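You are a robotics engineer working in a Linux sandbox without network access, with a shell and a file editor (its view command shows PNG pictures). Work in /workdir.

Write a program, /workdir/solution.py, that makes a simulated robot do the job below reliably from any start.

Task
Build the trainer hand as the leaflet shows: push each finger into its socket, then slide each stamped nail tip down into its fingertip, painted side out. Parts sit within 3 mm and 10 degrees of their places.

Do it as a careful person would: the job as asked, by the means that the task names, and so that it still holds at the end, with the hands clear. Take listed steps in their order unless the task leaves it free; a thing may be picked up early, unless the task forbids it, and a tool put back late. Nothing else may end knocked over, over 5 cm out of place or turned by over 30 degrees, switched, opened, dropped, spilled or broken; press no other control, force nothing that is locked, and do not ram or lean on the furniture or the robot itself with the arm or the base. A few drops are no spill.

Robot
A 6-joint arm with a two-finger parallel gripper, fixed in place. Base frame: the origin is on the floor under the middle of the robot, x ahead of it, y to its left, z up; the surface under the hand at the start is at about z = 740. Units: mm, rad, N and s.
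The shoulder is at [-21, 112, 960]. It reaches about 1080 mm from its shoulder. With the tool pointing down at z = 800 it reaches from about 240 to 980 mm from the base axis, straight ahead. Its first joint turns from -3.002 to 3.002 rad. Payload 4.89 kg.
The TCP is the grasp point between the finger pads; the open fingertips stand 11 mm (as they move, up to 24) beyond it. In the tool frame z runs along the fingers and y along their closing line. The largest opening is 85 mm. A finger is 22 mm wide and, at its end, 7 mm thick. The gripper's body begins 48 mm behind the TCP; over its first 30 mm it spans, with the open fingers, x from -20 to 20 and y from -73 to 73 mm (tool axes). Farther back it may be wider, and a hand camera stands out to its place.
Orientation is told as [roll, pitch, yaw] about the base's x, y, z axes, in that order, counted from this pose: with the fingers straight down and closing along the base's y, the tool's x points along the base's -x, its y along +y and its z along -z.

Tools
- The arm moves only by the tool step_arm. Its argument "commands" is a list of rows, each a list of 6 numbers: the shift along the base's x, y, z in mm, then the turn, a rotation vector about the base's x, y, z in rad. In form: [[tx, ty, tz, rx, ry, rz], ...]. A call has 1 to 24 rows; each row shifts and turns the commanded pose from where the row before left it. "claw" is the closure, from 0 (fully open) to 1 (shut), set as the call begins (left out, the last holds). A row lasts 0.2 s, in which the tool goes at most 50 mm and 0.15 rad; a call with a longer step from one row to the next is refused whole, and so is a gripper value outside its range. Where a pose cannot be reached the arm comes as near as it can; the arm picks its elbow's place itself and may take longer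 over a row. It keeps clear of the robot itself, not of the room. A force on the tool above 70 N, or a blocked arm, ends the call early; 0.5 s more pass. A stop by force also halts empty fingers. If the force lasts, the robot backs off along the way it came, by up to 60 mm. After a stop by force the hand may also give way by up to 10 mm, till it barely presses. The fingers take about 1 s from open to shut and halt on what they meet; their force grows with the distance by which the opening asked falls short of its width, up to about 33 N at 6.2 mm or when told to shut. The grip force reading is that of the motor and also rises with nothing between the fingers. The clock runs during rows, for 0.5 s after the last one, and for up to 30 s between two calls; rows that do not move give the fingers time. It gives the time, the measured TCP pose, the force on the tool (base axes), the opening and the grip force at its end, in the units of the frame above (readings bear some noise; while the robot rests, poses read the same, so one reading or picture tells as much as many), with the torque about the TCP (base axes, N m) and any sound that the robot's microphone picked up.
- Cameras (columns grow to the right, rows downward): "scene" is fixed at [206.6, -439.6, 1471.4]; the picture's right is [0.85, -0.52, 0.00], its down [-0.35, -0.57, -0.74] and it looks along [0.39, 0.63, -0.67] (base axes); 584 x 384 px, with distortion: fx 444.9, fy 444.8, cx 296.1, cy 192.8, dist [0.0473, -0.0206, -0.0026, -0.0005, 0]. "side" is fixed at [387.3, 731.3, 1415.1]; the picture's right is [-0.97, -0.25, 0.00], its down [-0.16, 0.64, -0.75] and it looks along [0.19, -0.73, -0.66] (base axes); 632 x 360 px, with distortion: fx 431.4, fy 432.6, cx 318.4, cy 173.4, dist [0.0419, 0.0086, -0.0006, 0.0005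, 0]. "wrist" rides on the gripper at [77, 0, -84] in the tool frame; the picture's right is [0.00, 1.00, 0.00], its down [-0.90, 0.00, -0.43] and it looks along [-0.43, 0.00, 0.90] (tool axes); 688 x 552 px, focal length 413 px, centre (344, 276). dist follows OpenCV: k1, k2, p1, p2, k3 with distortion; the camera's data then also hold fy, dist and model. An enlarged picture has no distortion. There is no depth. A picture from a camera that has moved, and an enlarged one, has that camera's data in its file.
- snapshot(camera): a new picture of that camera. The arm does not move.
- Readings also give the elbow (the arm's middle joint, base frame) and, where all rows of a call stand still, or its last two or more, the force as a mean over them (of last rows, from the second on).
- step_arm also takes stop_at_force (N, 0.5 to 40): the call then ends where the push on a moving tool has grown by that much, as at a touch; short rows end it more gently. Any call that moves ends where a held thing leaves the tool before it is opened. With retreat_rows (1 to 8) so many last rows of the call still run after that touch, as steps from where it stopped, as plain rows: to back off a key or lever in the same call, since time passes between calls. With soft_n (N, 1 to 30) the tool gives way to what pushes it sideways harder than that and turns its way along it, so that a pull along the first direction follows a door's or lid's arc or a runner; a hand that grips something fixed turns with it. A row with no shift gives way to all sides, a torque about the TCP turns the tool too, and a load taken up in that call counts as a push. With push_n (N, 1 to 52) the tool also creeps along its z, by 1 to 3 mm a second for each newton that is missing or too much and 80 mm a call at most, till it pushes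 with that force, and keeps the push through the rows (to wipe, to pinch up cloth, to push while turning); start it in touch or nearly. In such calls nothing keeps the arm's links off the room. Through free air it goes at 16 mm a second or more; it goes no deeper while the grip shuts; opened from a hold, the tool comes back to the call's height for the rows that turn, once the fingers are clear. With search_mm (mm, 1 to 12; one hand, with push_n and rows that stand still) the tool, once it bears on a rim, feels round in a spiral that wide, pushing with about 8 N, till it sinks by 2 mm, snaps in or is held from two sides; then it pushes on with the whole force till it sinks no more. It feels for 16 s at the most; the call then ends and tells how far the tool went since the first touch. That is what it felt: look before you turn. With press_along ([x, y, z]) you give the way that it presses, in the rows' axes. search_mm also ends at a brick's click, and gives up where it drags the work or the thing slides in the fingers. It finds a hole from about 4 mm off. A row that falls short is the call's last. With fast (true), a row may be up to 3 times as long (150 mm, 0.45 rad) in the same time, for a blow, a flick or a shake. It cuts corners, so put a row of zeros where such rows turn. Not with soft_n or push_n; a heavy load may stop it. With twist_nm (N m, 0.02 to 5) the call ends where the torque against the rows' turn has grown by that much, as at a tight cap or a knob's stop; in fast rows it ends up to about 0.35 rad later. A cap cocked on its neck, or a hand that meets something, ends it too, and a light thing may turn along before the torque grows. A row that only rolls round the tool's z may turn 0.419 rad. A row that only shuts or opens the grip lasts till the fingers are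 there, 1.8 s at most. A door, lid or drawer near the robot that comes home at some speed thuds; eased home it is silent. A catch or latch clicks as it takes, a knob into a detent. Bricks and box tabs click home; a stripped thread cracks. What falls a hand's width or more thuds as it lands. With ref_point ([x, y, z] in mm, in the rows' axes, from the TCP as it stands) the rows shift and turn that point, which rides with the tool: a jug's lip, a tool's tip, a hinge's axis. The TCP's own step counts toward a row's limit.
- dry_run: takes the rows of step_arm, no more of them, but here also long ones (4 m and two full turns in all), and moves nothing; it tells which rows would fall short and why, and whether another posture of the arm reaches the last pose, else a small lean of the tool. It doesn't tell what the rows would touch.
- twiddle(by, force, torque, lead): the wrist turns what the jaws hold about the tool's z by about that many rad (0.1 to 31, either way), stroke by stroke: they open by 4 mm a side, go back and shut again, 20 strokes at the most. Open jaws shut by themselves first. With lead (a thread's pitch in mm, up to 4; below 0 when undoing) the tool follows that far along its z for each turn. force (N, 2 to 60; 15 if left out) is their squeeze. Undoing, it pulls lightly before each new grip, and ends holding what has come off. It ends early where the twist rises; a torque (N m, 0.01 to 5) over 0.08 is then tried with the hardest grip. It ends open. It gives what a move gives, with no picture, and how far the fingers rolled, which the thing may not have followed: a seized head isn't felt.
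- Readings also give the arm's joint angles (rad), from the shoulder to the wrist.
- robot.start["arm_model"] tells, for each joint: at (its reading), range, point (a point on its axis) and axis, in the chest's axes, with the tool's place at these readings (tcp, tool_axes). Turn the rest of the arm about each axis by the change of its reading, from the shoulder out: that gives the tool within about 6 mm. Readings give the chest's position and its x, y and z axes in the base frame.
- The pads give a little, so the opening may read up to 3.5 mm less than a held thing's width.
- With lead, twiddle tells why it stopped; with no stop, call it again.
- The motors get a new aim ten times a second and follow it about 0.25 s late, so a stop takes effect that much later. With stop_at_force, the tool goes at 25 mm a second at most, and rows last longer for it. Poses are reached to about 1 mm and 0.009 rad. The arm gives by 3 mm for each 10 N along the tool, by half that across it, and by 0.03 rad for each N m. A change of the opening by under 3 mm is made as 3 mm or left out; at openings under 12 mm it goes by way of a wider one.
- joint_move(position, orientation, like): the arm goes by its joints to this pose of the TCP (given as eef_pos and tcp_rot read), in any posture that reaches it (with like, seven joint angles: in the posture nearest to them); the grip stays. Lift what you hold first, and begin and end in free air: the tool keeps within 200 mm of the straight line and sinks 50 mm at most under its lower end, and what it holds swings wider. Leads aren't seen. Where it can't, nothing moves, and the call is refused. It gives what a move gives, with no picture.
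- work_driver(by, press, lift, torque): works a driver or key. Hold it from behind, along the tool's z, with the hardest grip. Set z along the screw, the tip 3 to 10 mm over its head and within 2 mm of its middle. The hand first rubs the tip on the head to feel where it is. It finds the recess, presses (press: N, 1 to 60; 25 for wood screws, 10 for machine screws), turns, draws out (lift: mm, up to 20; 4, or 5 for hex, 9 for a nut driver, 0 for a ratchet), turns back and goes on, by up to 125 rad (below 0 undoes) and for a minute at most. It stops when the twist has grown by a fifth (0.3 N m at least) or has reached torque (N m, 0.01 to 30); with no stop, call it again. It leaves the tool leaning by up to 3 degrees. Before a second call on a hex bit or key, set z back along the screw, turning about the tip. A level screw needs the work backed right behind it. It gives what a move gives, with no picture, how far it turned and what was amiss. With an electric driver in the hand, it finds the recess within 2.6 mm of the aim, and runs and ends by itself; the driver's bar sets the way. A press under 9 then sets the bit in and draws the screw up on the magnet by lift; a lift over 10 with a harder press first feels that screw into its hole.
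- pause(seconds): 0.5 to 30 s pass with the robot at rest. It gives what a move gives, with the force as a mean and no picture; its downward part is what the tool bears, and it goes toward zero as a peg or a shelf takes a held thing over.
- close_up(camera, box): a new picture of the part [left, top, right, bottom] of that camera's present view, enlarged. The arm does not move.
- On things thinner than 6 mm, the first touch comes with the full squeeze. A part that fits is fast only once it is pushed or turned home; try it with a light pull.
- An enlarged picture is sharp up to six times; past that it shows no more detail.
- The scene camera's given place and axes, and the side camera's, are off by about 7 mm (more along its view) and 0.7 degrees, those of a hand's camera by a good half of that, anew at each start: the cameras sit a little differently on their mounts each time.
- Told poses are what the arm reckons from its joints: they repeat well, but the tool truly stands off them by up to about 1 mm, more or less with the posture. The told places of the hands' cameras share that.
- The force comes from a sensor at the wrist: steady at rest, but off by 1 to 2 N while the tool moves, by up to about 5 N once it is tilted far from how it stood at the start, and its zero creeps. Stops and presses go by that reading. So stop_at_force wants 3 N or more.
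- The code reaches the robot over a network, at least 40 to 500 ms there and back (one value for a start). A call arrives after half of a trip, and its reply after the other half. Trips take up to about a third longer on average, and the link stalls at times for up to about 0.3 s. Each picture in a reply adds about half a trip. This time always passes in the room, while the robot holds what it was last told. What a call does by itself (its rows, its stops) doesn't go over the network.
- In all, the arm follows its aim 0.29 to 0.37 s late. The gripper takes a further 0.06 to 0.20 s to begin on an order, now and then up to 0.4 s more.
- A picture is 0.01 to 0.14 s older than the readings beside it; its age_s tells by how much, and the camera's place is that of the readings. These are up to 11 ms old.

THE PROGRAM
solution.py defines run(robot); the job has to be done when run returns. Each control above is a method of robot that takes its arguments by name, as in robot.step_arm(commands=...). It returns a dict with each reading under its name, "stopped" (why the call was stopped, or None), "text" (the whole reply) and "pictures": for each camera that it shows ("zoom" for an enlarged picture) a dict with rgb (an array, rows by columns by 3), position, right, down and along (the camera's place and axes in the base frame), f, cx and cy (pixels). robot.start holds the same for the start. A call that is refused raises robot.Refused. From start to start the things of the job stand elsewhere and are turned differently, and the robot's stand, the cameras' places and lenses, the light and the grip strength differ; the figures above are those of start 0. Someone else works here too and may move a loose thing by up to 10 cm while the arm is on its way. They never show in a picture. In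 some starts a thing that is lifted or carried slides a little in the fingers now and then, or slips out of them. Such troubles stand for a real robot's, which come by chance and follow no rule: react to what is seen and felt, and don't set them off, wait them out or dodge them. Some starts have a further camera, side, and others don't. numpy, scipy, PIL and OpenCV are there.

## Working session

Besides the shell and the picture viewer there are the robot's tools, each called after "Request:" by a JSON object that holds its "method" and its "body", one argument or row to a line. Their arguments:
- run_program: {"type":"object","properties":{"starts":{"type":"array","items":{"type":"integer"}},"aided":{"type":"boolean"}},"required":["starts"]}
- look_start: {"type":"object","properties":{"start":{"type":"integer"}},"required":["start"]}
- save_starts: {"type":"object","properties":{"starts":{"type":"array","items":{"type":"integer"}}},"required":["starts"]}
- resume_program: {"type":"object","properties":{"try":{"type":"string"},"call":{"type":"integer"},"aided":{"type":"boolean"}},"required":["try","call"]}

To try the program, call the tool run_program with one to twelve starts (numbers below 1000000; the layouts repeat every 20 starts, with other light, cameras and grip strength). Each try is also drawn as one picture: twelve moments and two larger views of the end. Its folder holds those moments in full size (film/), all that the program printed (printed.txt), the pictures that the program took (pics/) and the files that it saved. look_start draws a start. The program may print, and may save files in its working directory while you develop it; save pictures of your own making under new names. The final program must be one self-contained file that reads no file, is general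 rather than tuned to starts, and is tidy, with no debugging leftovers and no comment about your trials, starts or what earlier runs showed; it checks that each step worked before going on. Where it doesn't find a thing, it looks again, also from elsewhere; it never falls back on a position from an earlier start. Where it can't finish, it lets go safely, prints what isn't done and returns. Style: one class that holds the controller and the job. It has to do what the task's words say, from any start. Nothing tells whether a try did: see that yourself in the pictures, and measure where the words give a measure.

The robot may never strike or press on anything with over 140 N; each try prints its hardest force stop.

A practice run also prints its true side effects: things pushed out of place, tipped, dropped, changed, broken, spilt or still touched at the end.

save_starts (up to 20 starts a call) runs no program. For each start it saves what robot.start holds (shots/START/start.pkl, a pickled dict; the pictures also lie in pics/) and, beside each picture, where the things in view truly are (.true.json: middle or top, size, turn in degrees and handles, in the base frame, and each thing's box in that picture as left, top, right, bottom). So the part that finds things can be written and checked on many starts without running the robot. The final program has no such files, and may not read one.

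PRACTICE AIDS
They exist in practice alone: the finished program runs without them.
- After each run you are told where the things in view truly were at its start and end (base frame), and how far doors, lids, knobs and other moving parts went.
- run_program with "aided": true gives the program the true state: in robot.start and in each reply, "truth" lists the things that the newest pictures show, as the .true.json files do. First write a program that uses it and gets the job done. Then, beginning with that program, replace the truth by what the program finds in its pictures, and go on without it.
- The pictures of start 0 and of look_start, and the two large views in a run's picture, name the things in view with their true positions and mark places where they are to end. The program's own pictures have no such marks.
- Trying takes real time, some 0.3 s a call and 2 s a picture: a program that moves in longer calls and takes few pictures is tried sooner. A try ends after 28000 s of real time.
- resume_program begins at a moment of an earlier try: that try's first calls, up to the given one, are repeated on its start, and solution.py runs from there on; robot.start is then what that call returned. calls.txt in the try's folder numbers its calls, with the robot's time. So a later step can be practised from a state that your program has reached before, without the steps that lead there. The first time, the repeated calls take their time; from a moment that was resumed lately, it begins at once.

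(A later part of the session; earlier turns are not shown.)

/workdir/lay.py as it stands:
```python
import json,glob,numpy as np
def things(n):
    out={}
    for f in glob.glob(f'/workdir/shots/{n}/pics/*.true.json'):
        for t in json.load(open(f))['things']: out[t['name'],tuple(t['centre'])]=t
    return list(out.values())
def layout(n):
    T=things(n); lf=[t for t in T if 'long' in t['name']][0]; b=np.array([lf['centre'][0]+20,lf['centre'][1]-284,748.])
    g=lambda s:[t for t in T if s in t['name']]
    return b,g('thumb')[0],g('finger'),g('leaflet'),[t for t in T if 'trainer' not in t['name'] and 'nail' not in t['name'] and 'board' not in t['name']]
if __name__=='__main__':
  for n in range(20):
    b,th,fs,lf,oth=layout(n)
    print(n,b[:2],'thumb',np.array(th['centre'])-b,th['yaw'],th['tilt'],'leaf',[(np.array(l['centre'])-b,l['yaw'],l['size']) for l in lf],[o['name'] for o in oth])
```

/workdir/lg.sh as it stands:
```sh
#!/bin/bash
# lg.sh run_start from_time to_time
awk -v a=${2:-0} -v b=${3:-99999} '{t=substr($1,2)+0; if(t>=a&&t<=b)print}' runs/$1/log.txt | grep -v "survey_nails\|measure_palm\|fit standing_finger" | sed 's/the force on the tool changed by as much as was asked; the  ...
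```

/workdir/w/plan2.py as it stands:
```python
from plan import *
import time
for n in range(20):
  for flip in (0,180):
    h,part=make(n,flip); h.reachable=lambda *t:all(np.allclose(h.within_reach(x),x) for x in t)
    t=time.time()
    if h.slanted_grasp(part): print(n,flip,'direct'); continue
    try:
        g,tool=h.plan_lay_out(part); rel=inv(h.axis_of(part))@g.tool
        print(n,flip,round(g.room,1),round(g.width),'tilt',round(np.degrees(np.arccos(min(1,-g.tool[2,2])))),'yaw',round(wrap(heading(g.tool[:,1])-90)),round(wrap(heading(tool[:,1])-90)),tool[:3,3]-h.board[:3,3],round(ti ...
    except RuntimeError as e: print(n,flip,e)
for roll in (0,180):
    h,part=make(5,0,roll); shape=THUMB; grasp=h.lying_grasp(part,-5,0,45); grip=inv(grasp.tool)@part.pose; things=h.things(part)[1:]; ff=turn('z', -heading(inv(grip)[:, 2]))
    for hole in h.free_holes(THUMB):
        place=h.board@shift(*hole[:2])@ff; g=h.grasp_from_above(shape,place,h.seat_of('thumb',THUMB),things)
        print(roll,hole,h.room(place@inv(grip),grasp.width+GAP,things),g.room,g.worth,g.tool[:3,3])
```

View /workdir/runs/014_start3/film.png

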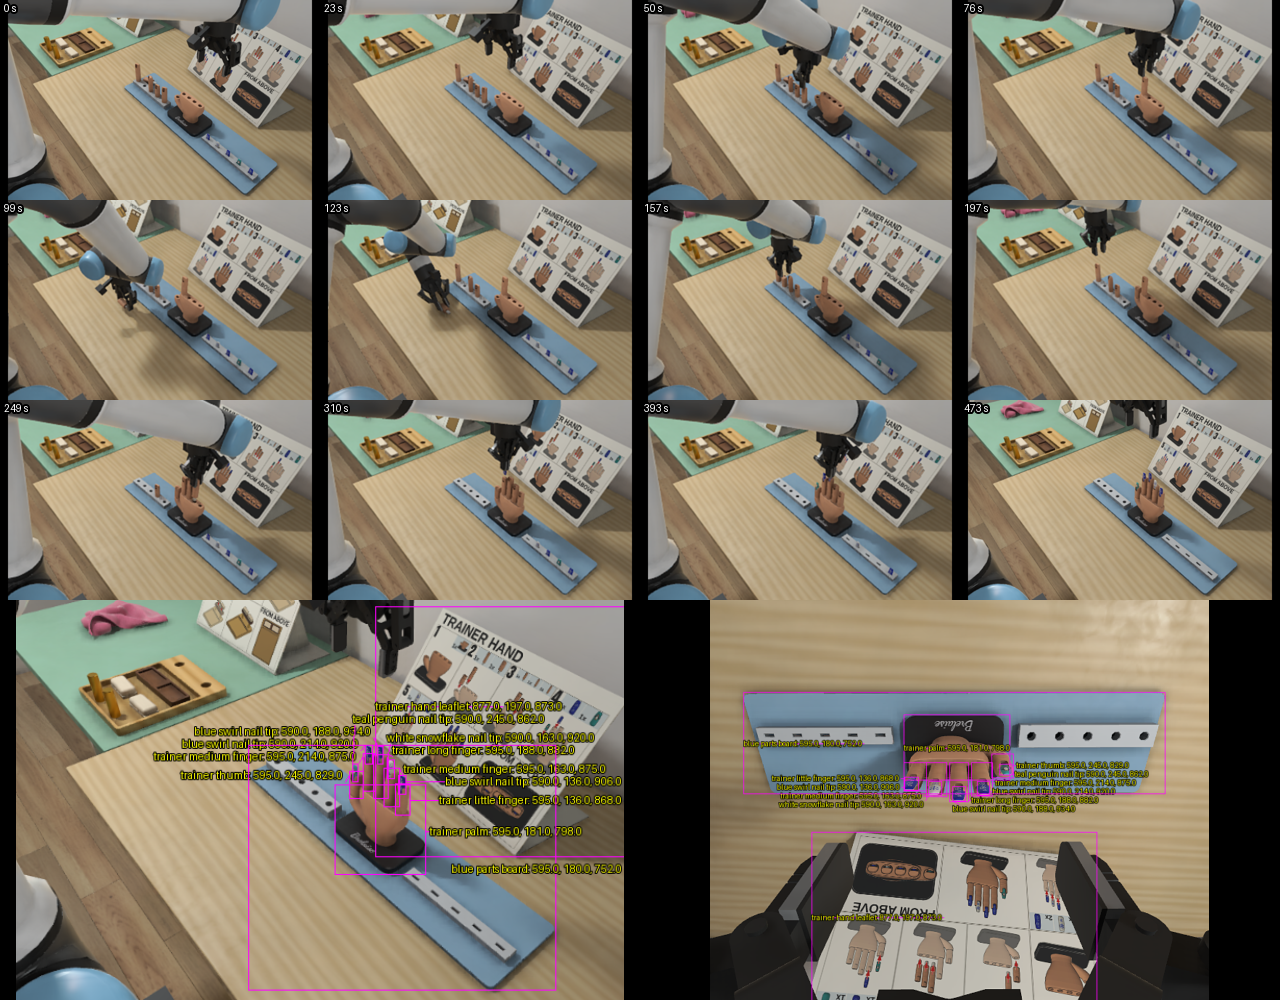

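```bash
cd /workdir; cp solution.py w/sol_014.py; ./lg.sh 014_start3 40 500 150 | grep -v picture
```

```text
[44]    fit lying_finger thumb [9, 10] [-0.05 -0.01 -0.02 -0.02 -0.12  1.02] 0.64 68
[44] survey [594.12 179.44 747.2 ] -0.08 [594.21 174.33 747.56] -0.07 [ 2.32  3.03 -3.34 -3.42 -0.17  4.58] [('blue s', [572.0, 68.0, 747.0], 0), ('wh
[48]    fit take_upright medium finger [11] [ 0.03 -0.27  0.05 -0.19] 0.62 24
[52]    feel 8 None [575.05 294.75 836.91] [0.2, -0.2, 0.4] 28.1 foot 
[55] grasped medium finger 17.2 17.0 [-0.33  0.43 -0.34]
[59]    fit check_grip medium finger [12] [ 0.01  0.07  0.28  0.06  0.07 -0.07] 0.5 3
[59]    fit check_grip medium finger [12] [-0.66  0.02  1.14  0.06  0.41 -0.15] 0.5 3
[59]    fit sight_seat  [12] [-0.04  0.    0.26  0.01] 0.77 109
[70]    feel 6 stopped in row 20: F [594.65 212.15 920.63] [0.1, -0.7, 0.5] 17.2 foot [594.65 212.4  830.67]
[72]    feel 8 stopped in row 8: F [594.55 212.05 920.63] [0.0, -0.9, 0.4] 17.2 foot [594.55 212.3  830.67]
[72] insert True [594.21 212.68 831.81] [ 0.34 -0.38 -1.14]
[76]    fit fit_part medium finger [13] [ 0.21  0.06 -0.83 -0.21  0.07] 0.4 -8
[81] == DONE index medium finger
[86]    fit take_lying thumb [15] [ 0.03 -0.36 -0.1   0.52 -0.21 -0.09] 0.72 45
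[91]    feel 8 None [618.94 440.89 766.83] [-0.4, -1.4, 0.0] 73.3 foot 
[94] grasped thumb 62.0 62 [-0.45  0.04  0.37]
[102]    feel 5 None [449.14 371.59 759.03] [0.1, -0.9, 2.0] 62.0 foot [443.79 340.59 748.86]
[110]    fit lying_finger thumb [16, 17] [-0.12  0.05 -0.03 -0.23 -0.24  6.1 ] 0.72 99
[116]    fit take_lying thumb [18] [-0.17  0.18 -0.16 -0.06  0.38 -1.19] 0.58 22
[121]    feel 8 None [444.76 388.95 764.63] [-1.7, -0.1, -1.4] 33.7 foot 
[123] grasped thumb 22.8 23.0 [ 0.08 -0.46 -0.81]
[130]    fit check_grip thumb [19] [-0.07  0.05  0.3  -0.01 -0.08  0.06] 0.73 31
[130]    fit check_grip thumb [19] [-0.13  0.04  0.4  -0.   -0.3   0.03] 0.74 31
[130]    fit rack  [19] [ 1.31 -0.47 -0.13] 0.7 122
[140]    feel 6 stopped in row 18: F [559.97 421.24 797.03] [0.0, 1.4, 0.9] 22.8 foot [575.74 421.06 748.02]
[143]    feel 8 stopped in row 8: F [559.67 421.24 797.03] [-0.4, 1.4, 1.2] 22.8 foot [575.44 421.06 748.02]
[143] insert True [575.75 420.99 747.08] [-0.31  0.06  0.95]
[157]    fit take_upright thumb [22] [ 0.28 -0.25 -0.2  -0.12] 0.71 31
[162]    feel 8 None [574.07 417.35 812.04] [0.4, -0.4, 0.3] 30.7 foot 
[164] grasped thumb 19.5 20 [0.12 0.27 0.62]
[174]    fit check_grip thumb [23] [-0.08 -0.05 -0.06 -0.1  -0.07  0.04] 0.56 13
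[174]    fit check_grip thumb [23] [ 0.75 -0.02 -0.9  -0.07 -0.61 -0.05] 0.55 12
[174]    fit sight_seat  [23] [-0.   -0.22  0.15  0.01] 0.6 86
[184]    feel 6 stopped in row 20: F [594.36 247.25 861.66] [0.7, -0.7, 0.6] 19.5 foot [594.19 243.05 797.09]
[186]    feel 8 stopped in row 8: F [594.36 247.25 861.66] [0.4, -0.7, 0.8] 19.5 foot [594.19 243.05 797.09]
[186] insert True [594.23 243.02 797.96] [-0.05  0.03 -0.87]
[190]    fit fit_part thumb [24] [-0.03  0.03 -1.39  0.01 -0.25] 0.53 12
[190] == DONE thumb thumb
[198]    fit take_upright long finger [25] [ 0.02  0.17  0.03 -0.46] 0.63 23
[203]    feel 8 None [574.76 463.15 850.46] [0.6, -0.4, 0.1] 27.7 foot 
[205] grasped long finger 17.2 17.0 [ 0.37 -0.23 -0.01]
[211]    fit check_grip long finger [26] [ 0.19 -0.02  0.23 -0.05 -0.05  0.03] 0.56 12
[211]    fit check_grip long finger [26] [ 0.14 -0.02  0.32 -0.05 -0.03  0.02] 0.56 13
[211]    fit sight_seat  [26] [-0.01  0.32  0.06  0.05] 0.78 129
[221]    feel 6 None [594.26 187.36 934.06] [-0.5, -0.7, 5.1] 17.2 foot [594.21 187.7  830.48]
[224]    feel 8 stopped in row 7: F [594.36 187.36 934.06] [0.1, -0.2, 0.9] 17.2 foot [594.31 187.5  830.48]
[224] insert True [594.16 187.21 832.02] [ 0.15  0.28 -1.53]
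[228]    fit fit_part long finger [27] [ 0.21 -0.04 -0.72  0.03 -0.23] 0.55 13
[228] == DONE middle long finger
[231]    fit take_upright medium finger [28] [ 0.03  0.36  0.17 -0.02] 0.62 25
[236]    feel 8 None [574.86 379.47 836.67] [0.5, -0.2, 0.3] 28.4 foot 
[239] grasped medium finger 17.2 17.0 [-0.12 -0.22  0.12]
[244]    fit check_grip medium finger [29] [-0.07 -0.09 -0.1   0.01 -0.02 -0.04] 0.52 5
[244]    fit check_grip medium finger [29] [-0.07 -0.08 -0.1  -0.02 -0.03 -0.04] 0.52 5
[244]    fit sight_seat  [29] [-0.02  0.01 -0.11  0.02] 0.74 140
[255]    feel 6 stopped in row 20: F [594.86 161.48 919.87] [0.4, -0.3, 0.8] 17.2 foot [594.69 161.73 830.76]
[257]    feel 8 stopped in row 8: F [594.86 161.48 919.87] [0.5, -0.3, 0.8] 17.2 foot [594.69 161.73 830.76]
[257] insert True [594.15 161.67 831.91] [ 0.54  0.06 -1.16]
[261]    fit fit_part medium finger [30] [ 0.27 -0.1  -1.16 -0.01 -0.14] 0.49 4
[261] == DONE ring medium finger
[264]    fit take_upright little finger [31] [ 0.08  0.32  0.15 -0.06] 0.61 20
[269]    feel 8 None [574.27 337.19 822.85] [0.3, -0.4, 0.3] 28.4 foot 
[272] grasped little finger 16.5 16 [ 0.26  0.21 -0.15]
[277]    fit check_grip little finger [32] [-0.18 -0.07 -0.26 -0.16  0.11  0.07] 0.54 8
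[277]    fit check_grip little finger [32] [-0.17 -0.07 -0.27 -0.15  0.12 -0.01] 0.54 8
[277]    fit sight_seat  [32] [-0.1  -0.08 -0.09 -0.04] 0.68 106
[288]    feel 6 stopped in row 20: F [594.46 135.6  906.15] [0.6, -0.1, 0.8] 16.5 foot [594.22 136.15 830.9 ]
[290]    feel 8 stopped in row 8: F [594.46 135.6  906.15] [0.3, -0.1, 0.7] 16.5 foot [594.22 136.15 830.9 ]
[290] insert True [594.03 136.03 831.82] [ 0.19  0.12 -0.93]
[294]    fit fit_part little finger [33] [ 0.17 -0.09 -0.28 -0.03 -0.19] 0.49 5
[294] == DONE little little finger
[297]    fit take_upright blue swirl nail tip [34] [ 0.17 -0.4  -0.09 -1.7  -0.45] 0.83 14
[301]    feel 8 None [571.97  68.11 792.94] [0.1, -0.5, 0.3] 14.5 foot 
[304] grasped blue swirl nail tip 3.3 3.1 [-0.04 -0.56 -0.66]
[308]    fit check_grip blue swirl nail tip [35] [-0.49  0.03 -0.32 -0.01 -0.11  0.01] 0.7 4
[308]    fit check_grip blue swirl nail tip [35] [-0.92 -0.01 -0.66  0.03 -0.37  0.09] 0.76 5
[308]    fit sight_seat medium finger [35] [ 0.15 -0.02  0.03  0.23] 0.62 15
[319]    feel 6 stopped in row 20: F [589.37 212.21 947.93] [0.2, -0.3, 0.9] 3.3 foot [589.33 212.72 902.33]
[321]    feel 8 stopped in row 8: F [589.47 212.21 947.93] [0.3, -0.1, 1.0] 3.3 foot [589.43 212.72 902.33]
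[321] insert True [589.21 212.67 902.85] [ 0.22  0.04 -0.52]
[326]    fit fit_part blue swirl nail tip [36] [ 0.09 -0.04 -1.59 -0.68  0.17] 0.83 12
[326] == DONE index blue swirl nail tip
[334]    fit take_upright teal penguin nail tip [37] [-0.04  0.2  -0.02 -0.76  0.15] 0.66 6
[338]    feel 8 None [571.08 -53.6  792.24] [0.1, -0.4, 0.5] 13.9 foot 
[340] grasped teal penguin nail tip 3.3 3.1 [-0.27 -0.01  0.01]
[346]    fit check_grip teal penguin nail tip [38] [-0.31  0.01 -0.22 -0.02 -0.12  0.1 ] 0.69 4
[346]    fit check_grip teal penguin nail tip [38] [-0.85  0.01 -0.44 -0.02 -0.26 -0.03] 0.75 4
[346]    fit sight_seat thumb [38] [ 0.22  0.69 -0.06 -0.33] 0.47 2
[356]    feel 6 stopped in row 19: F [589.47 247.7  889.33] [0.1, -0.6, 0.9] 3.3 foot [589.4  243.16 844.52]
[359]    feel 8 stopped in row 8: F [589.57 247.6  889.33] [0.0, -0.7, 1.4] 3.3 foot [589.5  243.06 844.52]
[359] insert True [589.29 243.99 844.76] [ 0.21 -0.93 -0.24]
[363]    fit fit_part teal penguin nail tip [39] [ 0.31  0.01 -0.71 -0.34  1.26] 0.83 9
[363] == DONE thumb teal penguin nail tip
[371]    fit take_upright blue swirl nail tip [40] [ 0.17 -0.48 -0.06 -1.59  0.09] 0.82 10
[375]    feel 8 None [571.37 -16.6  792.72] [0.2, -0.5, 0.4] 13.9 foot 
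[378] grasped blue swirl nail tip 3.3 3.1 [-0.01 -0.62 -0.41]
[382]    fit check_grip blue swirl nail tip [41] [-0.52  0.01 -0.4   0.03 -0.01 -0.02] 0.69 4
[382]    fit check_grip blue swirl nail tip [41] [-1.03 -0.01 -0.73  0.04 -0.38  0.06] 0.74 4
[382]    fit sight_seat long finger [41] [ 0.53 -0.38  0.03 -0.21] 0.64 18
[393]    feel 6 stopped in row 18: F [589.77 186.9  962.02] [0.2, -0.6, 1.3] 3.3 foot [589.78 187.1  916.75]
[395]    feel 8 stopped in row 8: F [589.87 186.9  962.02] [0.1, -0.7, 1.2] 3.3 foot [589.88 187.1  916.75]
[395] insert True [589.58 186.79 916.85] [ 0.3   0.31 -0.11]
[399]    fit fit_part blue swirl nail tip [42] [-0.18 -0.01  0.19 -1.31  3.15] 0.77 11
[399] == DONE middle blue swirl nail tip
[403]    fit take_upright white snowflake nail tip [43] [ 0.    0.12  0.05 -1.07  1.11] 0.69 9
[407]    feel 8 None [572.47  26.11 793.11] [0.2, -0.8, 0.2] 13.9 foot 
[410] grasped white snowflake nail tip 3.3 3.1 [ 0.5  -0.87 -0.69]
[414]    fit check_grip white snowflake nail tip [44] [-0.16 -0.02 -0.19  0.08  0.1  -0.29] 0.74 5
[414]    fit check_grip white snowflake nail tip [44] [ 1.42 -0.06 -2.72  0.07  0.1  -0.37] 0.8 6
[414]    fit sight_seat medium finger [44] [ 0.31 -0.05 -0.01 -0.03] 0.56 9
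[424]    feel 6 stopped in row 16: F [589.47 161.71 947.81] [0.1, -0.6, 1.3] 3.3 foot [589.57 161.01 904.57]
[426]    feel 8 stopped in row 8: F [589.47 161.51 947.81] [0.3, -0.4, 1.2] 3.3 foot [589.57 160.81 904.57]
[429]    feel 12 stopped in row 11: F [589.67 161.61 947.81] [0.1, -0.6, 1.2] 3.3 foot [589.77 160.91 904.57]
[429] insert True [589.35 161.55 902.81] [ 0.42 -0.64  1.76]
[434]    fit fit_part white snowflake nail tip [45] [ 0.02 -0.03 -0.1  -0.61  0.99] 0.87 14
[434] == DONE ring white snowflake nail tip
[438]    fit take_upright blue swirl nail tip [46] [ 0.27 -0.13 -0.02 -1.24  0.43] 0.83 10
[442]    feel 8 None [571.37 -99.88 792.82] [0.1, -0.2, 0.3] 13.9 foot 
[445] grasped blue swirl nail tip 3.3 3.1 [ 0.32  0.04 -0.57]
[450]    fit check_grip blue swirl nail tip [47] [-0.7  -0.03 -0.46  0.11 -0.18 -0.07] 0.81 6
[450]    fit check_grip blue swirl nail tip [47] [-0.61 -0.04 -0.69  0.07 -0.26  0.02] 0.8 5
[450]    fit sight_seat little finger [47] [ 0.08 -0.14 -0.03 -0.28] 0.56 10
[460]    feel 6 stopped in row 18: F [589.27 134.82 934.02] [0.3, -0.2, 1.0] 3.3 foot [589.13 135.57 888.64]
[462]    feel 8 stopped in row 8: F [589.37 134.82 934.02] [0.6, -0.4, 1.0] 3.3 foot [589.23 135.57 888.64]
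[462] insert True [589.11 135.91 888.79] [ 0.12 -0.34 -0.15]
[466]    fit fit_part blue swirl nail tip [48] [ 0.26 -0.05 -1.27 -0.64 -1.15] 0.86 13
[466] == DONE little blue swirl nail tip
```

Request:
{"method": "run_program", "body": {
  "starts": [20,21,22,24,25,27,28,29,30,31]
}}

```text
start 20: the program ran to its end; ended at 863 s after 515 calls; force stops 0; side effects: none; picture: runs/015_start20/film.png
truly, at the start (base frame, mm): trainer long finger middle [575.0, 364.0, 798.0], turned -76.0 degrees; trainer thumb middle [531.0, 339.0, 758.0], turned -51.0 degrees; trainer medium finger middle [575.0, 280.0, 791.0], turned -112.0 degrees; trainer little finger middle [575.0, 238.0, 784.0], turned -82.0 degrees; trainer medium finger middle [575.0, 196.0, 791.0], turned -65.0 degrees; blue swirl nail tip middle [573.0, -31.0, 765.0], turned -90.0 degrees; white snowflake nail tip middle [573.0, -73.0, 765.0], turned -90.0 degrees; blue swirl nail tip middle [573.0, -115.0, 765.0], turned -90.0 degrees; teal penguin nail tip middle [573.0, -157.0, 765.0], turned -90.0 degrees; blue swirl nail tip middle [573.0, -199.0, 765.0], turned -90.0 degrees
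truly, at the end (base frame, mm): trainer long finger middle [595.0, 88.0, 882.0], turned -90.0 degrees; trainer thumb middle [570.0, 322.0, 774.0], turned 91.0 degrees; trainer medium finger middle [596.0, 62.0, 875.0], turned -90.0 degrees; trainer little finger middle [595.0, 36.0, 868.0], turned -90.0 degrees; trainer medium finger middle [595.0, 113.0, 875.0], turned -90.0 degrees; blue swirl nail tip middle [589.0, 113.0, 920.0], turned -90.0 degrees; white snowflake nail tip middle [590.0, 62.0, 920.0], turned -90.0 degrees; blue swirl nail tip middle [590.0, 88.0, 934.0], turned -89.0 degrees; teal penguin nail tip middle [573.0, -157.0, 765.0], turned -90.0 degrees; blue swirl nail tip middle [590.0, 36.0, 906.0], turned -90.0 degrees; trainer palm middle [595.0, 81.0, 798.0], turned -90.0 degrees; blue parts board middle [595.0, 80.0, 752.0], turned -90.0 degrees; trainer hand leaflet middle [862.0, 112.0, 873.0], turned -80.0 degrees
Setback: the thumb does not stand in the rack
Setback: no thumb is to be seen
Setback: no thumb is to be seen
Setback: no thumb is to be seen
Setback: no thumb is to be seen
Setback: no thumb is to be seen
Not done: the thumb (thumb)
Not done: the teal penguin nail tip (thumb)
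clock 862.9 real 1279 cpu 63 pictures 181

start 21: the program ran to its end; ended at 456 s after 233 calls; force stops 0; side effects: none; picture: runs/015_start21/film.png
truly, at the start (base frame, mm): trainer long finger middle [625.0, 314.0, 798.0], turned -76.0 degrees; trainer thumb middle [705.0, 307.0, 758.0], turned -74.0 degrees; trainer medium finger middle [625.0, 230.0, 791.0], turned -112.0 degrees; trainer little finger middle [625.0, 188.0, 784.0], turned -82.0 degrees; trainer medium finger middle [625.0, 146.0, 791.0], turned -65.0 degrees; blue swirl nail tip middle [623.0, -81.0, 765.0], turned -90.0 degrees; white snowflake nail tip middle [623.0, -123.0, 765.0], turned -90.0 degrees; blue swirl nail tip middle [623.0, -165.0, 765.0], turned -90.0 degrees; teal penguin nail tip middle [623.0, -207.0, 765.0], turned -90.0 degrees; blue swirl nail tip middle [623.0, -249.0, 765.0], turned -90.0 degrees; trainer palm middle [645.0, 31.0, 798.0], turned -90.0 degrees; blue parts board middle [645.0, 30.0, 752.0], turned -90.0 degrees; trainer hand leaflet middle [934.0, -48.0, 873.0], turned -87.0 degrees
truly, at the end (base frame, mm): trainer long finger middle [645.0, 38.0, 882.0], turned -92.0 degrees; trainer thumb middle [645.0, 94.0, 829.0], turned -90.0 degrees; trainer medium finger middle [645.0, 12.0, 875.0], turned -90.0 degrees; trainer little finger middle [645.0, -13.0, 868.0], turned -90.0 degrees; trainer medium finger middle [645.0, 64.0, 875.0], turned -90.0 degrees; blue swirl nail tip middle [623.0, -81.0, 765.0], turned -90.0 degrees; white snowflake nail tip middle [623.0, -123.0, 765.0], turned -90.0 degrees; blue swirl nail tip middle [640.0, 64.0, 920.0], turned -89.0 degrees; teal penguin nail tip middle [623.0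, -207.0, 765.0], turned -90.0 degrees; blue swirl nail tip middle [623.0, -249.0, 765.0], turned -90.0 degrees
Setback: the palm is no longer where it was
Setback: the long finger is no longer where it was
Setback: no teal penguin nail tip is to be seen
Setback: the palm is not to be seen
Setback: the palm is not to be seen
Setback: the palm is not to be seen
Setback: the palm is not to be seen
Setback: the palm is not to be seen
Setback: the palm is not to be seen
Not done: the teal penguin nail tip (thumb)
Not done: the blue swirl nail tip (middle)
Not done: the white snowflake nail tip (ring)
Not done: the blue swirl nail tip (little)
clock 455.5 real 700 cpu 21 pictures 56

start 22: the program ran to its end; ended at 506 s after 260 calls; force stops 0; side effects: none; picture: runs/015_start22/film.png
truly, at the start (base frame, mm): trainer long finger middle [575.0, 414.0, 798.0], turned -76.0 degrees; trainer thumb middle [519.0, 344.0, 758.0], turned -134.0 degrees; trainer medium finger middle [575.0, 330.0, 791.0], turned -112.0 degrees; trainer little finger middle [575.0, 288.0, 784.0], turned -82.0 degrees; trainer medium finger middle [575.0, 246.0, 791.0], turned -65.0 degrees; blue swirl nail tip middle [573.0, 19.0, 765.0], turned -90.0 degrees; white snowflake nail tip middle [573.0, -23.0, 765.0], turned -90.0 degrees; blue swirl nail tip middle [573.0, -65.0, 765.0], turned -90.0 degrees; teal penguin nail tip middle [573.0, -107.0, 765.0], turned -90.0 degrees; blue swirl nail tip middle [573.0, -149.0, 765.0], turned -90.0 degrees; trainer palm middle [595.0, 131.0, 798.0], turned -90.0 degrees; blue parts board middle [595.0, 130.0, 752.0], turned -90.0 degrees; trainer hand leaflet middle [863.0, 81.0, 873.0], turned -102.0 degrees
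truly, at the end (base frame, mm): trainer long finger middle [596.0, 138.0, 882.0], turned -90.0 degrees; trainer thumb middle [596.0, 194.0, 829.0], turned -90.0 degrees; trainer medium finger middle [596.0, 112.0, 875.0], turned -91.0 degrees; trainer little finger middle [596.0, 86.0, 868.0], turned -90.0 degrees; trainer medium finger middle [596.0, 163.0, 875.0], turned -90.0 degrees; blue swirl nail tip middle [590.0, 163.0, 920.0], turned -89.0 degrees; white snowflake nail tip middle [590.0, 112.0, 920.0], turned -91.0 degrees; blue swirl nail tip middle [590.0, 138.0, 934.0], turned -90.0 degrees; teal penguin nail tip middle [590.0, 194.0, 862.0], turned -90.0 degrees; blue swirl nail tip middle [591.0, 86.0, 906.0], turned -90.0 degrees; trainer palm middle [596.0, 131.0, 798.0], turned -90.0 degrees; blue parts board middle [595.0, 130.0, 752.0], turned -90.0 degrees; trainer hand leaflet middle [863.0, 81.0, 873.0], turned -102.0 degrees
clock 505.9 real 862 cpu 16 pictures 47

start 24: the program ran to its end; ended at 494 s after 263 calls; force stops 0; side effects: none; picture: runs/015_start24/film.png
truly, at the start (base frame, mm): trainer long finger middle [575.0, 314.0, 798.0], turned -76.0 degrees; trainer thumb middle [515.0, 190.0, 758.0], turned 28.0 degrees; trainer medium finger middle [575.0, 230.0, 791.0], turned -112.0 degrees; trainer little finger middle [575.0, 188.0, 784.0], turned -82.0 degrees; trainer medium finger middle [575.0, 146.0, 791.0], turned -65.0 degrees; blue swirl nail tip middle [573.0, -81.0, 765.0], turned -90.0 degrees; white snowflake nail tip middle [573.0, -123.0, 765.0], turned -90.0 degrees; blue swirl nail tip middle [573.0, -165.0, 765.0], turned -90.0 degrees; teal penguin nail tip middle [573.0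, -207.0, 765.0], turned -90.0 degrees; blue swirl nail tip middle [573.0, -249.0, 765.0], turned -90.0 degrees; trainer palm middle [595.0, 31.0, 798.0], turned -90.0 degrees; blue parts board middle [595.0, 30.0, 752.0], turned -90.0 degrees
truly, at the end (base frame, mm): trainer long finger middle [595.0, 38.0, 882.0], turned -90.0 degrees; trainer thumb middle [595.0, 95.0, 829.0], turned -90.0 degrees; trainer medium finger middle [595.0, 12.0, 875.0], turned -90.0 degrees; trainer little finger middle [595.0, -14.0, 868.0], turned -90.0 degrees; trainer medium finger middle [595.0, 63.0, 875.0], turned -90.0 degrees; blue swirl nail tip middle [589.0, 63.0, 920.0], turned -90.0 degrees; white snowflake nail tip middle [589.0, 12.0, 920.0], turned -90.0 degrees; blue swirl nail tip middle [589.0, 38.0, 934.0], turned -90.0 degrees; teal penguin nail tip middle [589.0, 95.0, 862.0], turned -90.0 degrees; blue swirl nail tip middle [590.0, -14.0, 906.0], turned -90.0 degrees; trainer palm middle [595.0, 31.0, 798.0], turned -90.0 degrees; blue parts board middle [595.0, 30.0, 752.0], turned -90.0 degrees
clock 493.5 real 780 cpu 17 pictures 50

start 25: the program ran to its end; ended at 574 s after 302 calls; force stops 0; side effects: none; picture: runs/015_start25/film.png
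truly, at the start (base frame, mm): trainer long finger middle [625.0, 364.0, 798.0], turned -76.0 degrees; trainer thumb middle [714.0, 306.0, 758.0], turned 136.0 degrees; trainer medium finger middle [625.0, 280.0, 791.0], turned -112.0 degrees; trainer little finger middle [625.0, 238.0, 784.0], turned -82.0 degrees; trainer medium finger middle [625.0, 196.0, 791.0], turned -65.0 degrees; blue swirl nail tip middle [623.0, -31.0, 765.0], turned -90.0 degrees; white snowflake nail tip middle [623.0, -73.0, 765.0], turned -90.0 degrees; blue swirl nail tip middle [623.0, -115.0, 765.0], turned -90.0 degrees; teal penguin nail tip middle [623.0, -157.0, 765.0], turned -90.0 degrees; blue swirl nail tip middle [623.0, -199.0, 765.0], turned -90.0 degrees; trainer palm middle [645.0, 81.0, 798.0], turned -90.0 degrees; blue parts board middle [645.0, 80.0, 752.0], turned -90.0 degrees
truly, at the end (base frame, mm): trainer long finger middle [645.0, 88.0, 882.0], turned -96.0 degrees; trainer thumb middle [495.0, 273.0, 750.0], turned -180.0 degrees; trainer medium finger middle [645.0, 62.0, 875.0], turned -92.0 degrees; trainer little finger middle [645.0, 37.0, 868.0], turned -90.0 degrees; trainer medium finger middle [645.0, 114.0, 875.0], turned -90.0 degrees; blue swirl nail tip middle [615.0, 101.0, 764.0], turned 151.0 degrees; white snowflake nail tip middle [623.0, -73.0, 765.0], turned -90.0 degrees; blue swirl nail tip middle [623.0, -115.0, 765.0], turned -90.0 degrees; teal penguin nail tip middle [623.0, -157.0, 765.0], turned -90.0 degrees; blue swirl nail tip middle [623.0, -199.0, 765.0], turned -90.0 degrees; trainer palm middle [645.0, 81.0, 798.0], turned -90.0 degrees; blue parts board middle [645.0, 80.0, 752.0], turned -90.0 degrees; trainer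 hand leaflet middle [929.0, 170.0, 873.0], turned -79.0 degrees
Setback: the thumb is no longer where it was
Setback: the thumb is no longer where it was
Setback: the thumb is no longer where it was
Setback: the thumb is no longer where it was
Setback: the thumb is no longer where it was
Setback: the thumb is no longer where it was
Setback: the blue swirl nail tip does not go in
Setback: the palm is not to be seen
Setback: the palm is not to be seen
Setback: the palm is not to be seen
Setback: the palm is not to be seen
Setback: the palm is not to be seen
Setback: the palm is not to be seen
Not done: the thumb (thumb)
Not done: the blue swirl nail tip (index)
Not done: the teal penguin nail tip (thumb)
Not done: the blue swirl nail tip (middle)
Not done: the white snowflake nail tip (ring)
Not done: the blue swirl nail tip (little)
clock 573.6 real 820 cpu 42 pictures 94

start 27: the program ran to its end; ended at 485 s after 280 calls; force stops 0; side effects: none; picture: runs/015_start27/film.png
truly, at the start (base frame, mm): trainer long finger middle [725.0, 364.0, 798.0], turned -76.0 degrees; trainer thumb middle [815.0, 432.0, 750.0], turned 74.0 degrees; trainer medium finger middle [725.0, 280.0, 791.0], turned -112.0 degrees; trainer little finger middle [725.0, 238.0, 784.0], turned -82.0 degrees; trainer medium finger middle [725.0, 196.0, 791.0], turned -65.0 degrees; blue swirl nail tip middle [723.0, -31.0, 765.0], turned -90.0 degrees; white snowflake nail tip middle [723.0, -73.0, 765.0], turned -90.0 degrees; blue swirl nail tip middle [723.0, -115.0, 765.0], turned -90.0 degrees; teal penguin nail tip middle [723.0, -157.0, 765.0], turned -90.0 degrees; blue swirl nail tip middle [723.0, -199.0, 765.0], turned -90.0 degrees
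truly, at the end (base frame, mm): trainer long finger middle [745.0, 87.0, 882.0], turned -90.0 degrees; trainer thumb middle [815.0, 432.0, 750.0], turned 74.0 degrees; trainer medium finger middle [745.0, 62.0, 875.0], turned -90.0 degrees; trainer little finger middle [745.0, 36.0, 868.0], turned -90.0 degrees; trainer medium finger middle [745.0, 114.0, 875.0], turned -90.0 degrees; blue swirl nail tip middle [980.0, -109.0, 742.0], turned 42.0 degrees; white snowflake nail tip middle [723.0, -73.0, 765.0], turned -90.0 degrees; blue swirl nail tip middle [723.0, -115.0, 765.0], turned -90.0 degrees; teal penguin nail tip middle [723.0, -157.0, 765.0], turned -90.0 degrees; blue swirl nail tip middle [723.0, -199.0, 765.0], turned -90.0 degrees
Setback: the thumb is no longer where it was
Setback: the thumb is no longer where it was
Setback: the thumb is no longer where it was
Setback: the thumb is no longer where it was
Setback: the thumb is no longer where it was
Setback: the thumb is no longer where it was
Setback: the arm did not get there (stopped in row 7: the held thing left the tool; the commanded pose is now the measured one)
Setback: the palm is not to be seen
Setback: the palm is not to be seen
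Setback: the palm is not to be seen
Setback: the palm is not to be seen
Setback: the palm is not to be seen
Setback: the palm is not to be seen
Not done: the thumb (thumb)
Not done: the blue swirl nail tip (index)
Not done: the teal penguin nail tip (thumb)
Not done: the blue swirl nail tip (middle)
Not done: the white snowflake nail tip (ring)
Not done: the blue swirl nail tip (little)
clock 485.3 real 692 cpu 39 pictures 91

start 28: the program ran to its end; ended at 439 s after 267 calls; force stops 0; side effects: none; picture: runs/015_start28/film.png
truly, at the start (base frame, mm): trainer long finger middle [725.0, 264.0, 798.0], turned -76.0 degrees; trainer thumb middle [787.0, 259.0, 758.0], turned -61.0 degrees; trainer medium finger middle [725.0, 180.0, 791.0], turned -112.0 degrees; trainer little finger middle [725.0, 138.0, 784.0], turned -82.0 degrees; trainer medium finger middle [725.0, 96.0, 791.0], turned -65.0 degrees; blue swirl nail tip middle [723.0, -131.0, 765.0], turned -90.0 degrees; white snowflake nail tip middle [723.0, -173.0, 765.0], turned -90.0 degrees; blue swirl nail tip middle [723.0, -299.0, 765.0], turned -90.0 degrees
truly, at the end (base frame, mm): trainer long finger middle [745.0, -12.0, 882.0], turned -90.0 degrees; trainer thumb middle [745.0, 45.0, 829.0], turned -90.0 degrees; trainer medium finger middle [745.0, -37.0, 875.0], turned -90.0 degrees; trainer little finger middle [745.0, -63.0, 868.0], turned -90.0 degrees; trainer medium finger middle [745.0, 14.0, 875.0], turned -90.0 degrees; blue swirl nail tip middle [740.0, 13.0, 920.0], turned -91.0 degrees; white snowflake nail tip middle [739.0, -37.0, 920.0], turned -90.0 degrees; blue swirl nail tip middle [739.0, -12.0, 934.0], turned -90.0 degrees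; teal penguin nail tip middle [740.0, 45.0, 862.0], turned -90.0 degrees; blue swirl nail tip middle [740.0, -64.0, 906.0], turned -90.0 degrees; trainer palm middle [745.0, -19.0, 798.0], turned -90.0 degrees; blue parts board middle [745.0, -20.0, 752.0], turned -90.0 degrees
clock 438.7 real 729 cpu 17 pictures 50

start 29: the program ran to its end; ended at 529 s after 314 calls; force stops 0; side effects: none; picture: runs/015_start29/film.png
truly, at the start (base frame, mm): trainer long finger middle [625.0, 264.0, 798.0], turned -76.0 degrees; trainer thumb middle [580.0, 194.0, 758.0], turned 171.0 degrees; trainer medium finger middle [625.0, 180.0, 791.0], turned -112.0 degrees; trainer little finger middle [625.0, 138.0, 784.0], turned -82.0 degrees; trainer medium finger middle [625.0, 96.0, 791.0], turned -65.0 degrees; blue swirl nail tip middle [623.0, -131.0, 765.0], turned -90.0 degrees; white snowflake nail tip middle [623.0, -173.0, 765.0], turned -90.0 degrees; blue swirl nail tip middle [623.0, -215.0, 765.0], turned -90.0 degrees; teal penguin nail tip middle [623.0, -257.0, 765.0], turned -90.0 degrees; blue swirl nail tip middle [623.0, -299.0, 765.0], turned -90.0 degrees
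truly, at the end (base frame, mm): trainer long finger middle [645.0, -12.0, 882.0], turned -90.0 degrees; trainer thumb middle [646.0, 44.0, 829.0], turned -90.0 degrees; trainer medium finger middle [645.0, -38.0, 875.0], turned -90.0 degrees; trainer little finger middle [645.0, -63.0, 868.0], turned -90.0 degrees; trainer medium finger middle [646.0, 13.0, 875.0], turned -90.0 degrees; blue swirl nail tip middle [640.0, 13.0, 920.0], turned -90.0 degrees; white snowflake nail tip middle [640.0, -38.0, 920.0], turned -90.0 degrees; blue swirl nail tip middle [640.0, -12.0, 934.0], turned -90.0 degrees; teal penguin nail tip middle [640.0, 44.0, 862.0], turned -90.0 degrees; blue swirl nail tip middle [623.0, -299.0, 765.0], turned -90.0 degrees; trainer palm middle [645.0, -19.0, 798.0], turned -90.0 degrees; blue parts board middle [645.0, -20.0, 752.0], turned -90.0 degrees
Setback: the blue swirl nail tip slipped out of the jaws
Setback: the palm does not look as it should
Setback: the palm does not look as it should
Setback: the palm does not look as it should
Setback: the palm does not look as it should
Setback: the palm does not look as it should
Setback: the palm does not look as it should
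Not done: the blue swirl nail tip (little)
clock 528.8 real 832 cpu 26 pictures 72

start 30: the program ran to its end; ended at 460 s after 247 calls; force stops 0; side effects: none; picture: runs/015_start30/film.png
truly, at the start (base frame, mm): trainer long finger middle [575.0, 364.0, 798.0], turned -76.0 degrees; trainer thumb middle [655.0, 324.0, 758.0], turned 160.0 degrees; trainer medium finger middle [575.0, 280.0, 791.0], turned -112.0 degrees; trainer little finger middle [575.0, 238.0, 784.0], turned -82.0 degrees; trainer medium finger middle [575.0, 196.0, 791.0], turned -65.0 degrees; blue swirl nail tip middle [573.0, -31.0, 765.0], turned -90.0 degrees; white snowflake nail tip middle [573.0, -73.0, 765.0], turned -90.0 degrees; blue swirl nail tip middle [573.0, -115.0, 765.0], turned -90.0 degrees; teal penguin nail tip middle [573.0, -157.0, 765.0], turned -90.0 degrees; blue swirl nail tip middle [573.0, -199.0, 765.0], turned -90.0 degrees; trainer palm middle [595.0, 81.0, 798.0], turned -90.0 degrees; blue parts board middle [595.0, 80.0, 752.0], turned -90.0 degrees; trainer hand leaflet middle [876.0, -25.0, 873.0], turned -101.0 degrees
truly, at the end (base frame, mm): trainer long finger middle [596.0, 88.0, 882.0], turned -90.0 degrees; trainer thumb middle [596.0, 144.0, 829.0], turned -90.0 degrees; trainer medium finger middle [595.0, 62.0, 875.0], turned -90.0 degrees; trainer little finger middle [595.0, 36.0, 868.0], turned -90.0 degrees; trainer medium finger middle [595.0, 113.0, 875.0], turned -89.0 degrees; blue swirl nail tip middle [590.0, 113.0, 920.0], turned -89.0 degrees; white snowflake nail tip middle [590.0, 62.0, 920.0], turned -90.0 degrees; blue swirl nail tip middle [590.0, 88.0, 934.0], turned -90.0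 degrees; teal penguin nail tip middle [590.0, 144.0, 862.0], turned -90.0 degrees; blue swirl nail tip middle [590.0, 36.0, 906.0], turned -89.0 degrees; trainer palm middle [595.0, 81.0, 798.0], turned -90.0 degrees; blue parts board middle [595.0, 80.0, 752.0], turned -90.0 degrees
clock 460.2 real 786 cpu 15 pictures 46

start 31: the program ran to its end; ended at 383 s after 248 calls; force stops 0; side effects: none; picture: runs/015_start31/film.png
truly, at the start (base frame, mm): trainer long finger middle [525.0, 414.0, 798.0], turned -76.0 degrees; trainer thumb middle [563.0, 485.0, 750.0], turned -106.0 degrees; trainer medium finger middle [525.0, 330.0, 791.0], turned -112.0 degrees; trainer little finger middle [525.0, 288.0, 784.0], turned -82.0 degrees; trainer medium finger middle [525.0, 246.0, 791.0], turned -65.0 degrees; blue swirl nail tip middle [523.0, 19.0, 765.0], turned -90.0 degrees; white snowflake nail tip middle [523.0, -23.0, 765.0], turned -90.0 degrees; blue swirl nail tip middle [523.0, -65.0, 765.0], turned -90.0 degrees; teal penguin nail tip middle [523.0, -107.0, 765.0], turned -90.0 degrees; blue swirl nail tip middle [523.0, -149.0, 765.0], turned -90.0 degrees
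truly, at the end (base frame, mm): trainer long finger middle [545.0, 138.0, 882.0], turned -90.0 degrees; trainer thumb middle [545.0, 195.0, 829.0], turned -89.0 degrees; trainer medium finger middle [545.0, 112.0, 875.0], turned -90.0 degrees; trainer little finger middle [545.0, 86.0, 868.0], turned -90.0 degrees; trainer medium finger middle [545.0, 164.0, 875.0], turned -90.0 degrees; blue swirl nail tip middle [540.0, 163.0, 920.0], turned -90.0 degrees; white snowflake nail tip middle [539.0, 112.0, 920.0], turned -90.0 degrees; blue swirl nail tip middle [540.0, 137.0, 934.0], turned -90.0 degrees; teal penguin nail tip middle [540.0, 195.0, 862.0], turned -89.0 degrees; blue swirl nail tip middle [540.0, 86.0, 906.0], turned -90.0 degrees; trainer palm middle [545.0, 131.0, 798.0], turned -90.0 degrees; blue parts board middle [545.0, 130.0, 752.0], turned -90.0 degrees; trainer hand leaflet middle [812.0, 131.0, 873.0], turned -75.0 degrees
clock 382.8 real 689 cpu 15 pictures 48
```

```bash
cd /workdir; ./lg.sh 015_start20 75 200 170; echo; ./lg.sh 015_start21 150 400 170 | grep -v "feel\|grasped"
```

```text
[76] picture 13 look [ 541.56   86.23 1028.94]
[76] == DONE index medium finger
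[81] picture 14 take_lying [508.58 320.16 813.08]
[81]    fit take_lying thumb [14] [-0.13 -0.06 -0.13  0.19  0.08  0.65] 0.5 9
[85]    feel 8 None [519.36 329.19 773.92] [-0.8, -1.2, 0.6] 34.0 foot 
[88] grasped thumb 22.8 23.0 [ 0.02 -0.07  0.41]
[97]    feel 5 None [446.46 286.59 766.52] [0.1, -0.4, 1.2] 22.8 foot [446.43 240.76 750.21]
[105] picture 15 look [508.35 279.19 905.17]
[107] picture 16 look [433.91 369.74 911.6 ]
[107]    fit lying_finger thumb [15, 16] [-0.18  0.11 -0.   -0.21 -0.16  5.97] 0.71 96
[113] picture 17 take_lying [445.63 317.37 793.42]
[113]    fit take_lying thumb [17] [-0.05  0.32 -0.36 -0.01  0.37 -0.65] 0.56 19
[117]    feel 8 None [446.65 289.   764.4 ] [0.0, 0.3, -0.6] 34.0 foot 
[120] grasped thumb 22.3 23.0 [-0.2  -0.1   0.02]
[126] picture 18 rack [559.74 321.18 842.89]
[126]    fit check_grip thumb [18] [ 0.58 -0.01  0.68 -0.    0.11  0.09] 0.28 -25
[126]    fit check_grip thumb [18] [-0.48 -0.01  1.73  0.02 -0.64 -0.09] 0.35 -15
[126]    fit rack  [18] [ 0.36  0.21 -0.2 ] 0.69 120
[136]    feel 6 stopped in row 16: F [560.36 322.01 798.6 ] [0.1, -3.0, 0.6] 22.8 foot [576.96 321.8  749.18]
[138]    feel 8 stopped in row 8: F [560.56 321.81 798.8 ] [0.5, -2.7, 0.4] 22.8 foot [576.82 321.95 749.27]
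[141]    feel 12 stopped in row 11: F [560.46 322.01 798.7 ] [0.2, -2.4, 1.0] 22.8 foot [576.81 321.99 749.2 ]
[141] insert True [575.82 321.26 747.85] [0.99 0.74 1.35]
[147] picture 19 look [543.45 321.2  894.5 ]
[149] picture 20 look [641.97 320.19 914.8 ]
[149] !! Setback: the thumb does not stand in the rack
[155] picture 21 look [ 571.82   79.89 1153.66]
[155]    fit find_board  [21] [-0.15  0.21  2.43  0.  ] 0.71 768
[160] picture 22 look [596.01  52.29 961.09]
[167] picture 23 look [595.6  116.37 961.88]
[172] picture 24 look [ 542.99   85.97 1026.76]
[175] picture 25 look [ 459.09 -115.04  893.51]
[179] picture 26 look [502.41 279.51 968.1 ]
[181] picture 27 look [622.09 278.4  978.08]
[186] picture 28 look [625.21 332.02 911.3 ]
[188] picture 29 look [550.52 410.31 911.14]
[188]    fit lying_finger thumb [28, 29] [-0.07 -1.18  0.41 -1.09  0.42  6.49] 0.31 -46
[192] picture 30 look [ 642.25  278.17 1043.23]
[194] picture 31 look [623.95 323.4  911.37]
[196] picture 32 look [551.29 411.97 911.6 ]
[196]    fit lying_finger thumb [31, 32] [ 0.23  0.35  0.03  0.51 -0.72  4.66] 0.34 -51
[200] picture 33 look [ 470.76   79.01 1043.35]

[154] picture 22 take_lying [493.03 266.26 793.13]
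[154]    fit take_lying thumb [22] [ 0.52  0.83  0.34 -0.09  0.48 -2.33] 0.55 17
[169] picture 23 rack [609.03 273.41 843.09]
[169]    fit check_grip thumb [23] [-0.43 -0.05  0.87  0.02  0.05 -0.14] 0.73 29
[169]    fit check_grip thumb [23] [-0.66 -0.05  1.12  0.02  0.14 -0.14] 0.75 31
[169]    fit rack  [23] [ 0.3  -1.69 -0.42] 0.48 35
[182] insert True [623.97 272.77 747.88] [ 0.35 -0.03  0.71]
[189] picture 24 look [591.4  274.54 895.21]
[192] picture 25 look [690.53 274.75 914.74]
[197] picture 26 take_upright [624.24 268.91 845.74]
[197]    fit take_upright thumb [26] [-0.35  0.05 -0.12 -0.48] 0.66 22
[215] picture 27 fit_part [645.21 100.36 914.69]
[215]    fit check_grip thumb [27] [-0.08  0.   -0.26  0.01  0.36 -0.23] 0.48 3
[215]    fit check_grip thumb [27] [-0.88 -0.    0.38 -0.    1.22 -0.18] 0.48 2
[215]    fit sight_seat  [27] [ 0.24 -0.65  0.11 -0.03] 0.68 114
[228] insert True [645.61  95.59 798.21] [ 0.58 -0.02  0.04]
[233] picture 28 fit_part [645.59 100.23 897.73]
[233]    fit fit_part thumb [28] [ 0.1  -0.   -0.34  0.17 -0.13] 0.42 -5
[238] picture 29 look [ 592.75   38.04 1028.81]
[238] == DONE thumb thumb
[244] picture 30 take_upright [621.59 314.57 883.7 ]
[244]    fit take_upright long finger [30] [ 2.56 -0.94 -0.08 -1.33] 0.38 -9
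[244] !! Setback: the long finger is no longer where it was
[251] picture 31 look [ 623.03   32.43 1153.52]
[251]    fit find_board  [31] [ 0.12  0.08  1.95 -0.03] 0.69 706
[257] picture 32 look [645.21   6.22 962.03]
[264] picture 33 look [642.33  67.62 962.99]
[269] picture 34 look [ 590.94   39.05 1027.46]
[273] picture 35 look [ 511.15 -163.29  893.56]
[277] picture 36 look [551.35 231.89 968.03]
[280] picture 37 look [670.92 232.55 978.41]
[280] survey [645.35  32.6  748.04] 0.42 [645.42  27.24 747.24] 0.55 [-2.48 -6.38  1.57  1.39 -0.97  2.4 ] [('blue s', [625.0, -163.0, 748.0], 0), ('little', [624.0, 190.
[287] picture 38 take_upright [624.34 316.12 883.72]
[287]    fit take_upright long finger [38] [ 1.11 -0.89 -0.03  0.79] 0.56 14
[300] picture 39 fit_part [644.75  40.71 986.18]
[300]    fit check_grip long finger [39] [-0.05 -0.07 -0.07  0.    0.21  0.27] 0.46 -2
[300]    fit check_grip long finger [39] [ 0.22 -0.   -0.6   0.03  0.17 -0.23] 0.45 -3
[300]    fit sight_seat  [39] [-0.08 -1.09  0.17 -0.07] 0.68 90
[314] insert True [645.24  38.93 831.41] [ 0.25 -0.18 -0.29]
[318] picture 40 fit_part [645.52  39.99 969.41]
[318]    fit fit_part long finger [40] [ 0.18 -0.03  0.63  0.01  0.44] 0.45 -2
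[318] == DONE middle long finger
[321] picture 41 take_upright [623.86 231.95 869.4 ]
[321]    fit take_upright medium finger [41] [ 1.37 -0.61  0.    0.01] 0.58 18
[334] picture 42 fit_part [645.47  13.51 970.87]
[334]    fit check_grip medium finger [42] [-0.18 -0.16  0.22 -0.22 -0.12  0.01] 0.5 5
[334]    fit check_grip medium finger [42] [-1.19 -0.12  1.23 -0.15  0.46 -0.04] 0.49 3
[334]    fit sight_seat  [42] [-0.01 -0.26  0.24 -0.01] 0.71 109
[348] insert True [645.44  13.11 831.65] [ 0.58  0.07 -0.23]
[352] picture 43 fit_part [644.76  13.28 954.8 ]
[352]    fit fit_part medium finger [43] [ 0.15 -0.02  0.13 -0.07 -0.45] 0.44 -4
[352] == DONE ring medium finger
[355] picture 44 take_upright [623.61 189.97 856.64]
[355]    fit take_upright little finger [44] [ 1.32 -1.49 -0.14  0.11] 0.57 15
[368] picture 45 fit_part [645.79 -12.01 958.59]
[368]    fit check_grip little finger [45] [-0.26 -0.21  0.22 -0.13  0.28 -0.04] 0.47 0
[368]    fit check_grip little finger [45] [-0.91 -0.2   0.95 -0.09  0.69  0.04] 0.47 0
[368]    fit sight_seat  [45] [-0.24  0.07  0.22 -0.07] 0.67 101
[382] insert True [645.36 -12.38 831.87] [0.27 0.09 0.19]
[386] picture 46 fit_part [645.18 -12.33 942.42]
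[386]    fit fit_part little finger [46] [ 0.04 -0.01  0.41 -0.19 -0.05] 0.44 -4
[386] == DONE little little finger
[394] picture 47 take_upright [ 624.57 -161.36  817.27]
[394]    fit take_upright blue swirl nail tip [47] [-0.86  0.17 -0.03 -2.55 -0.38] 0.66 6
```

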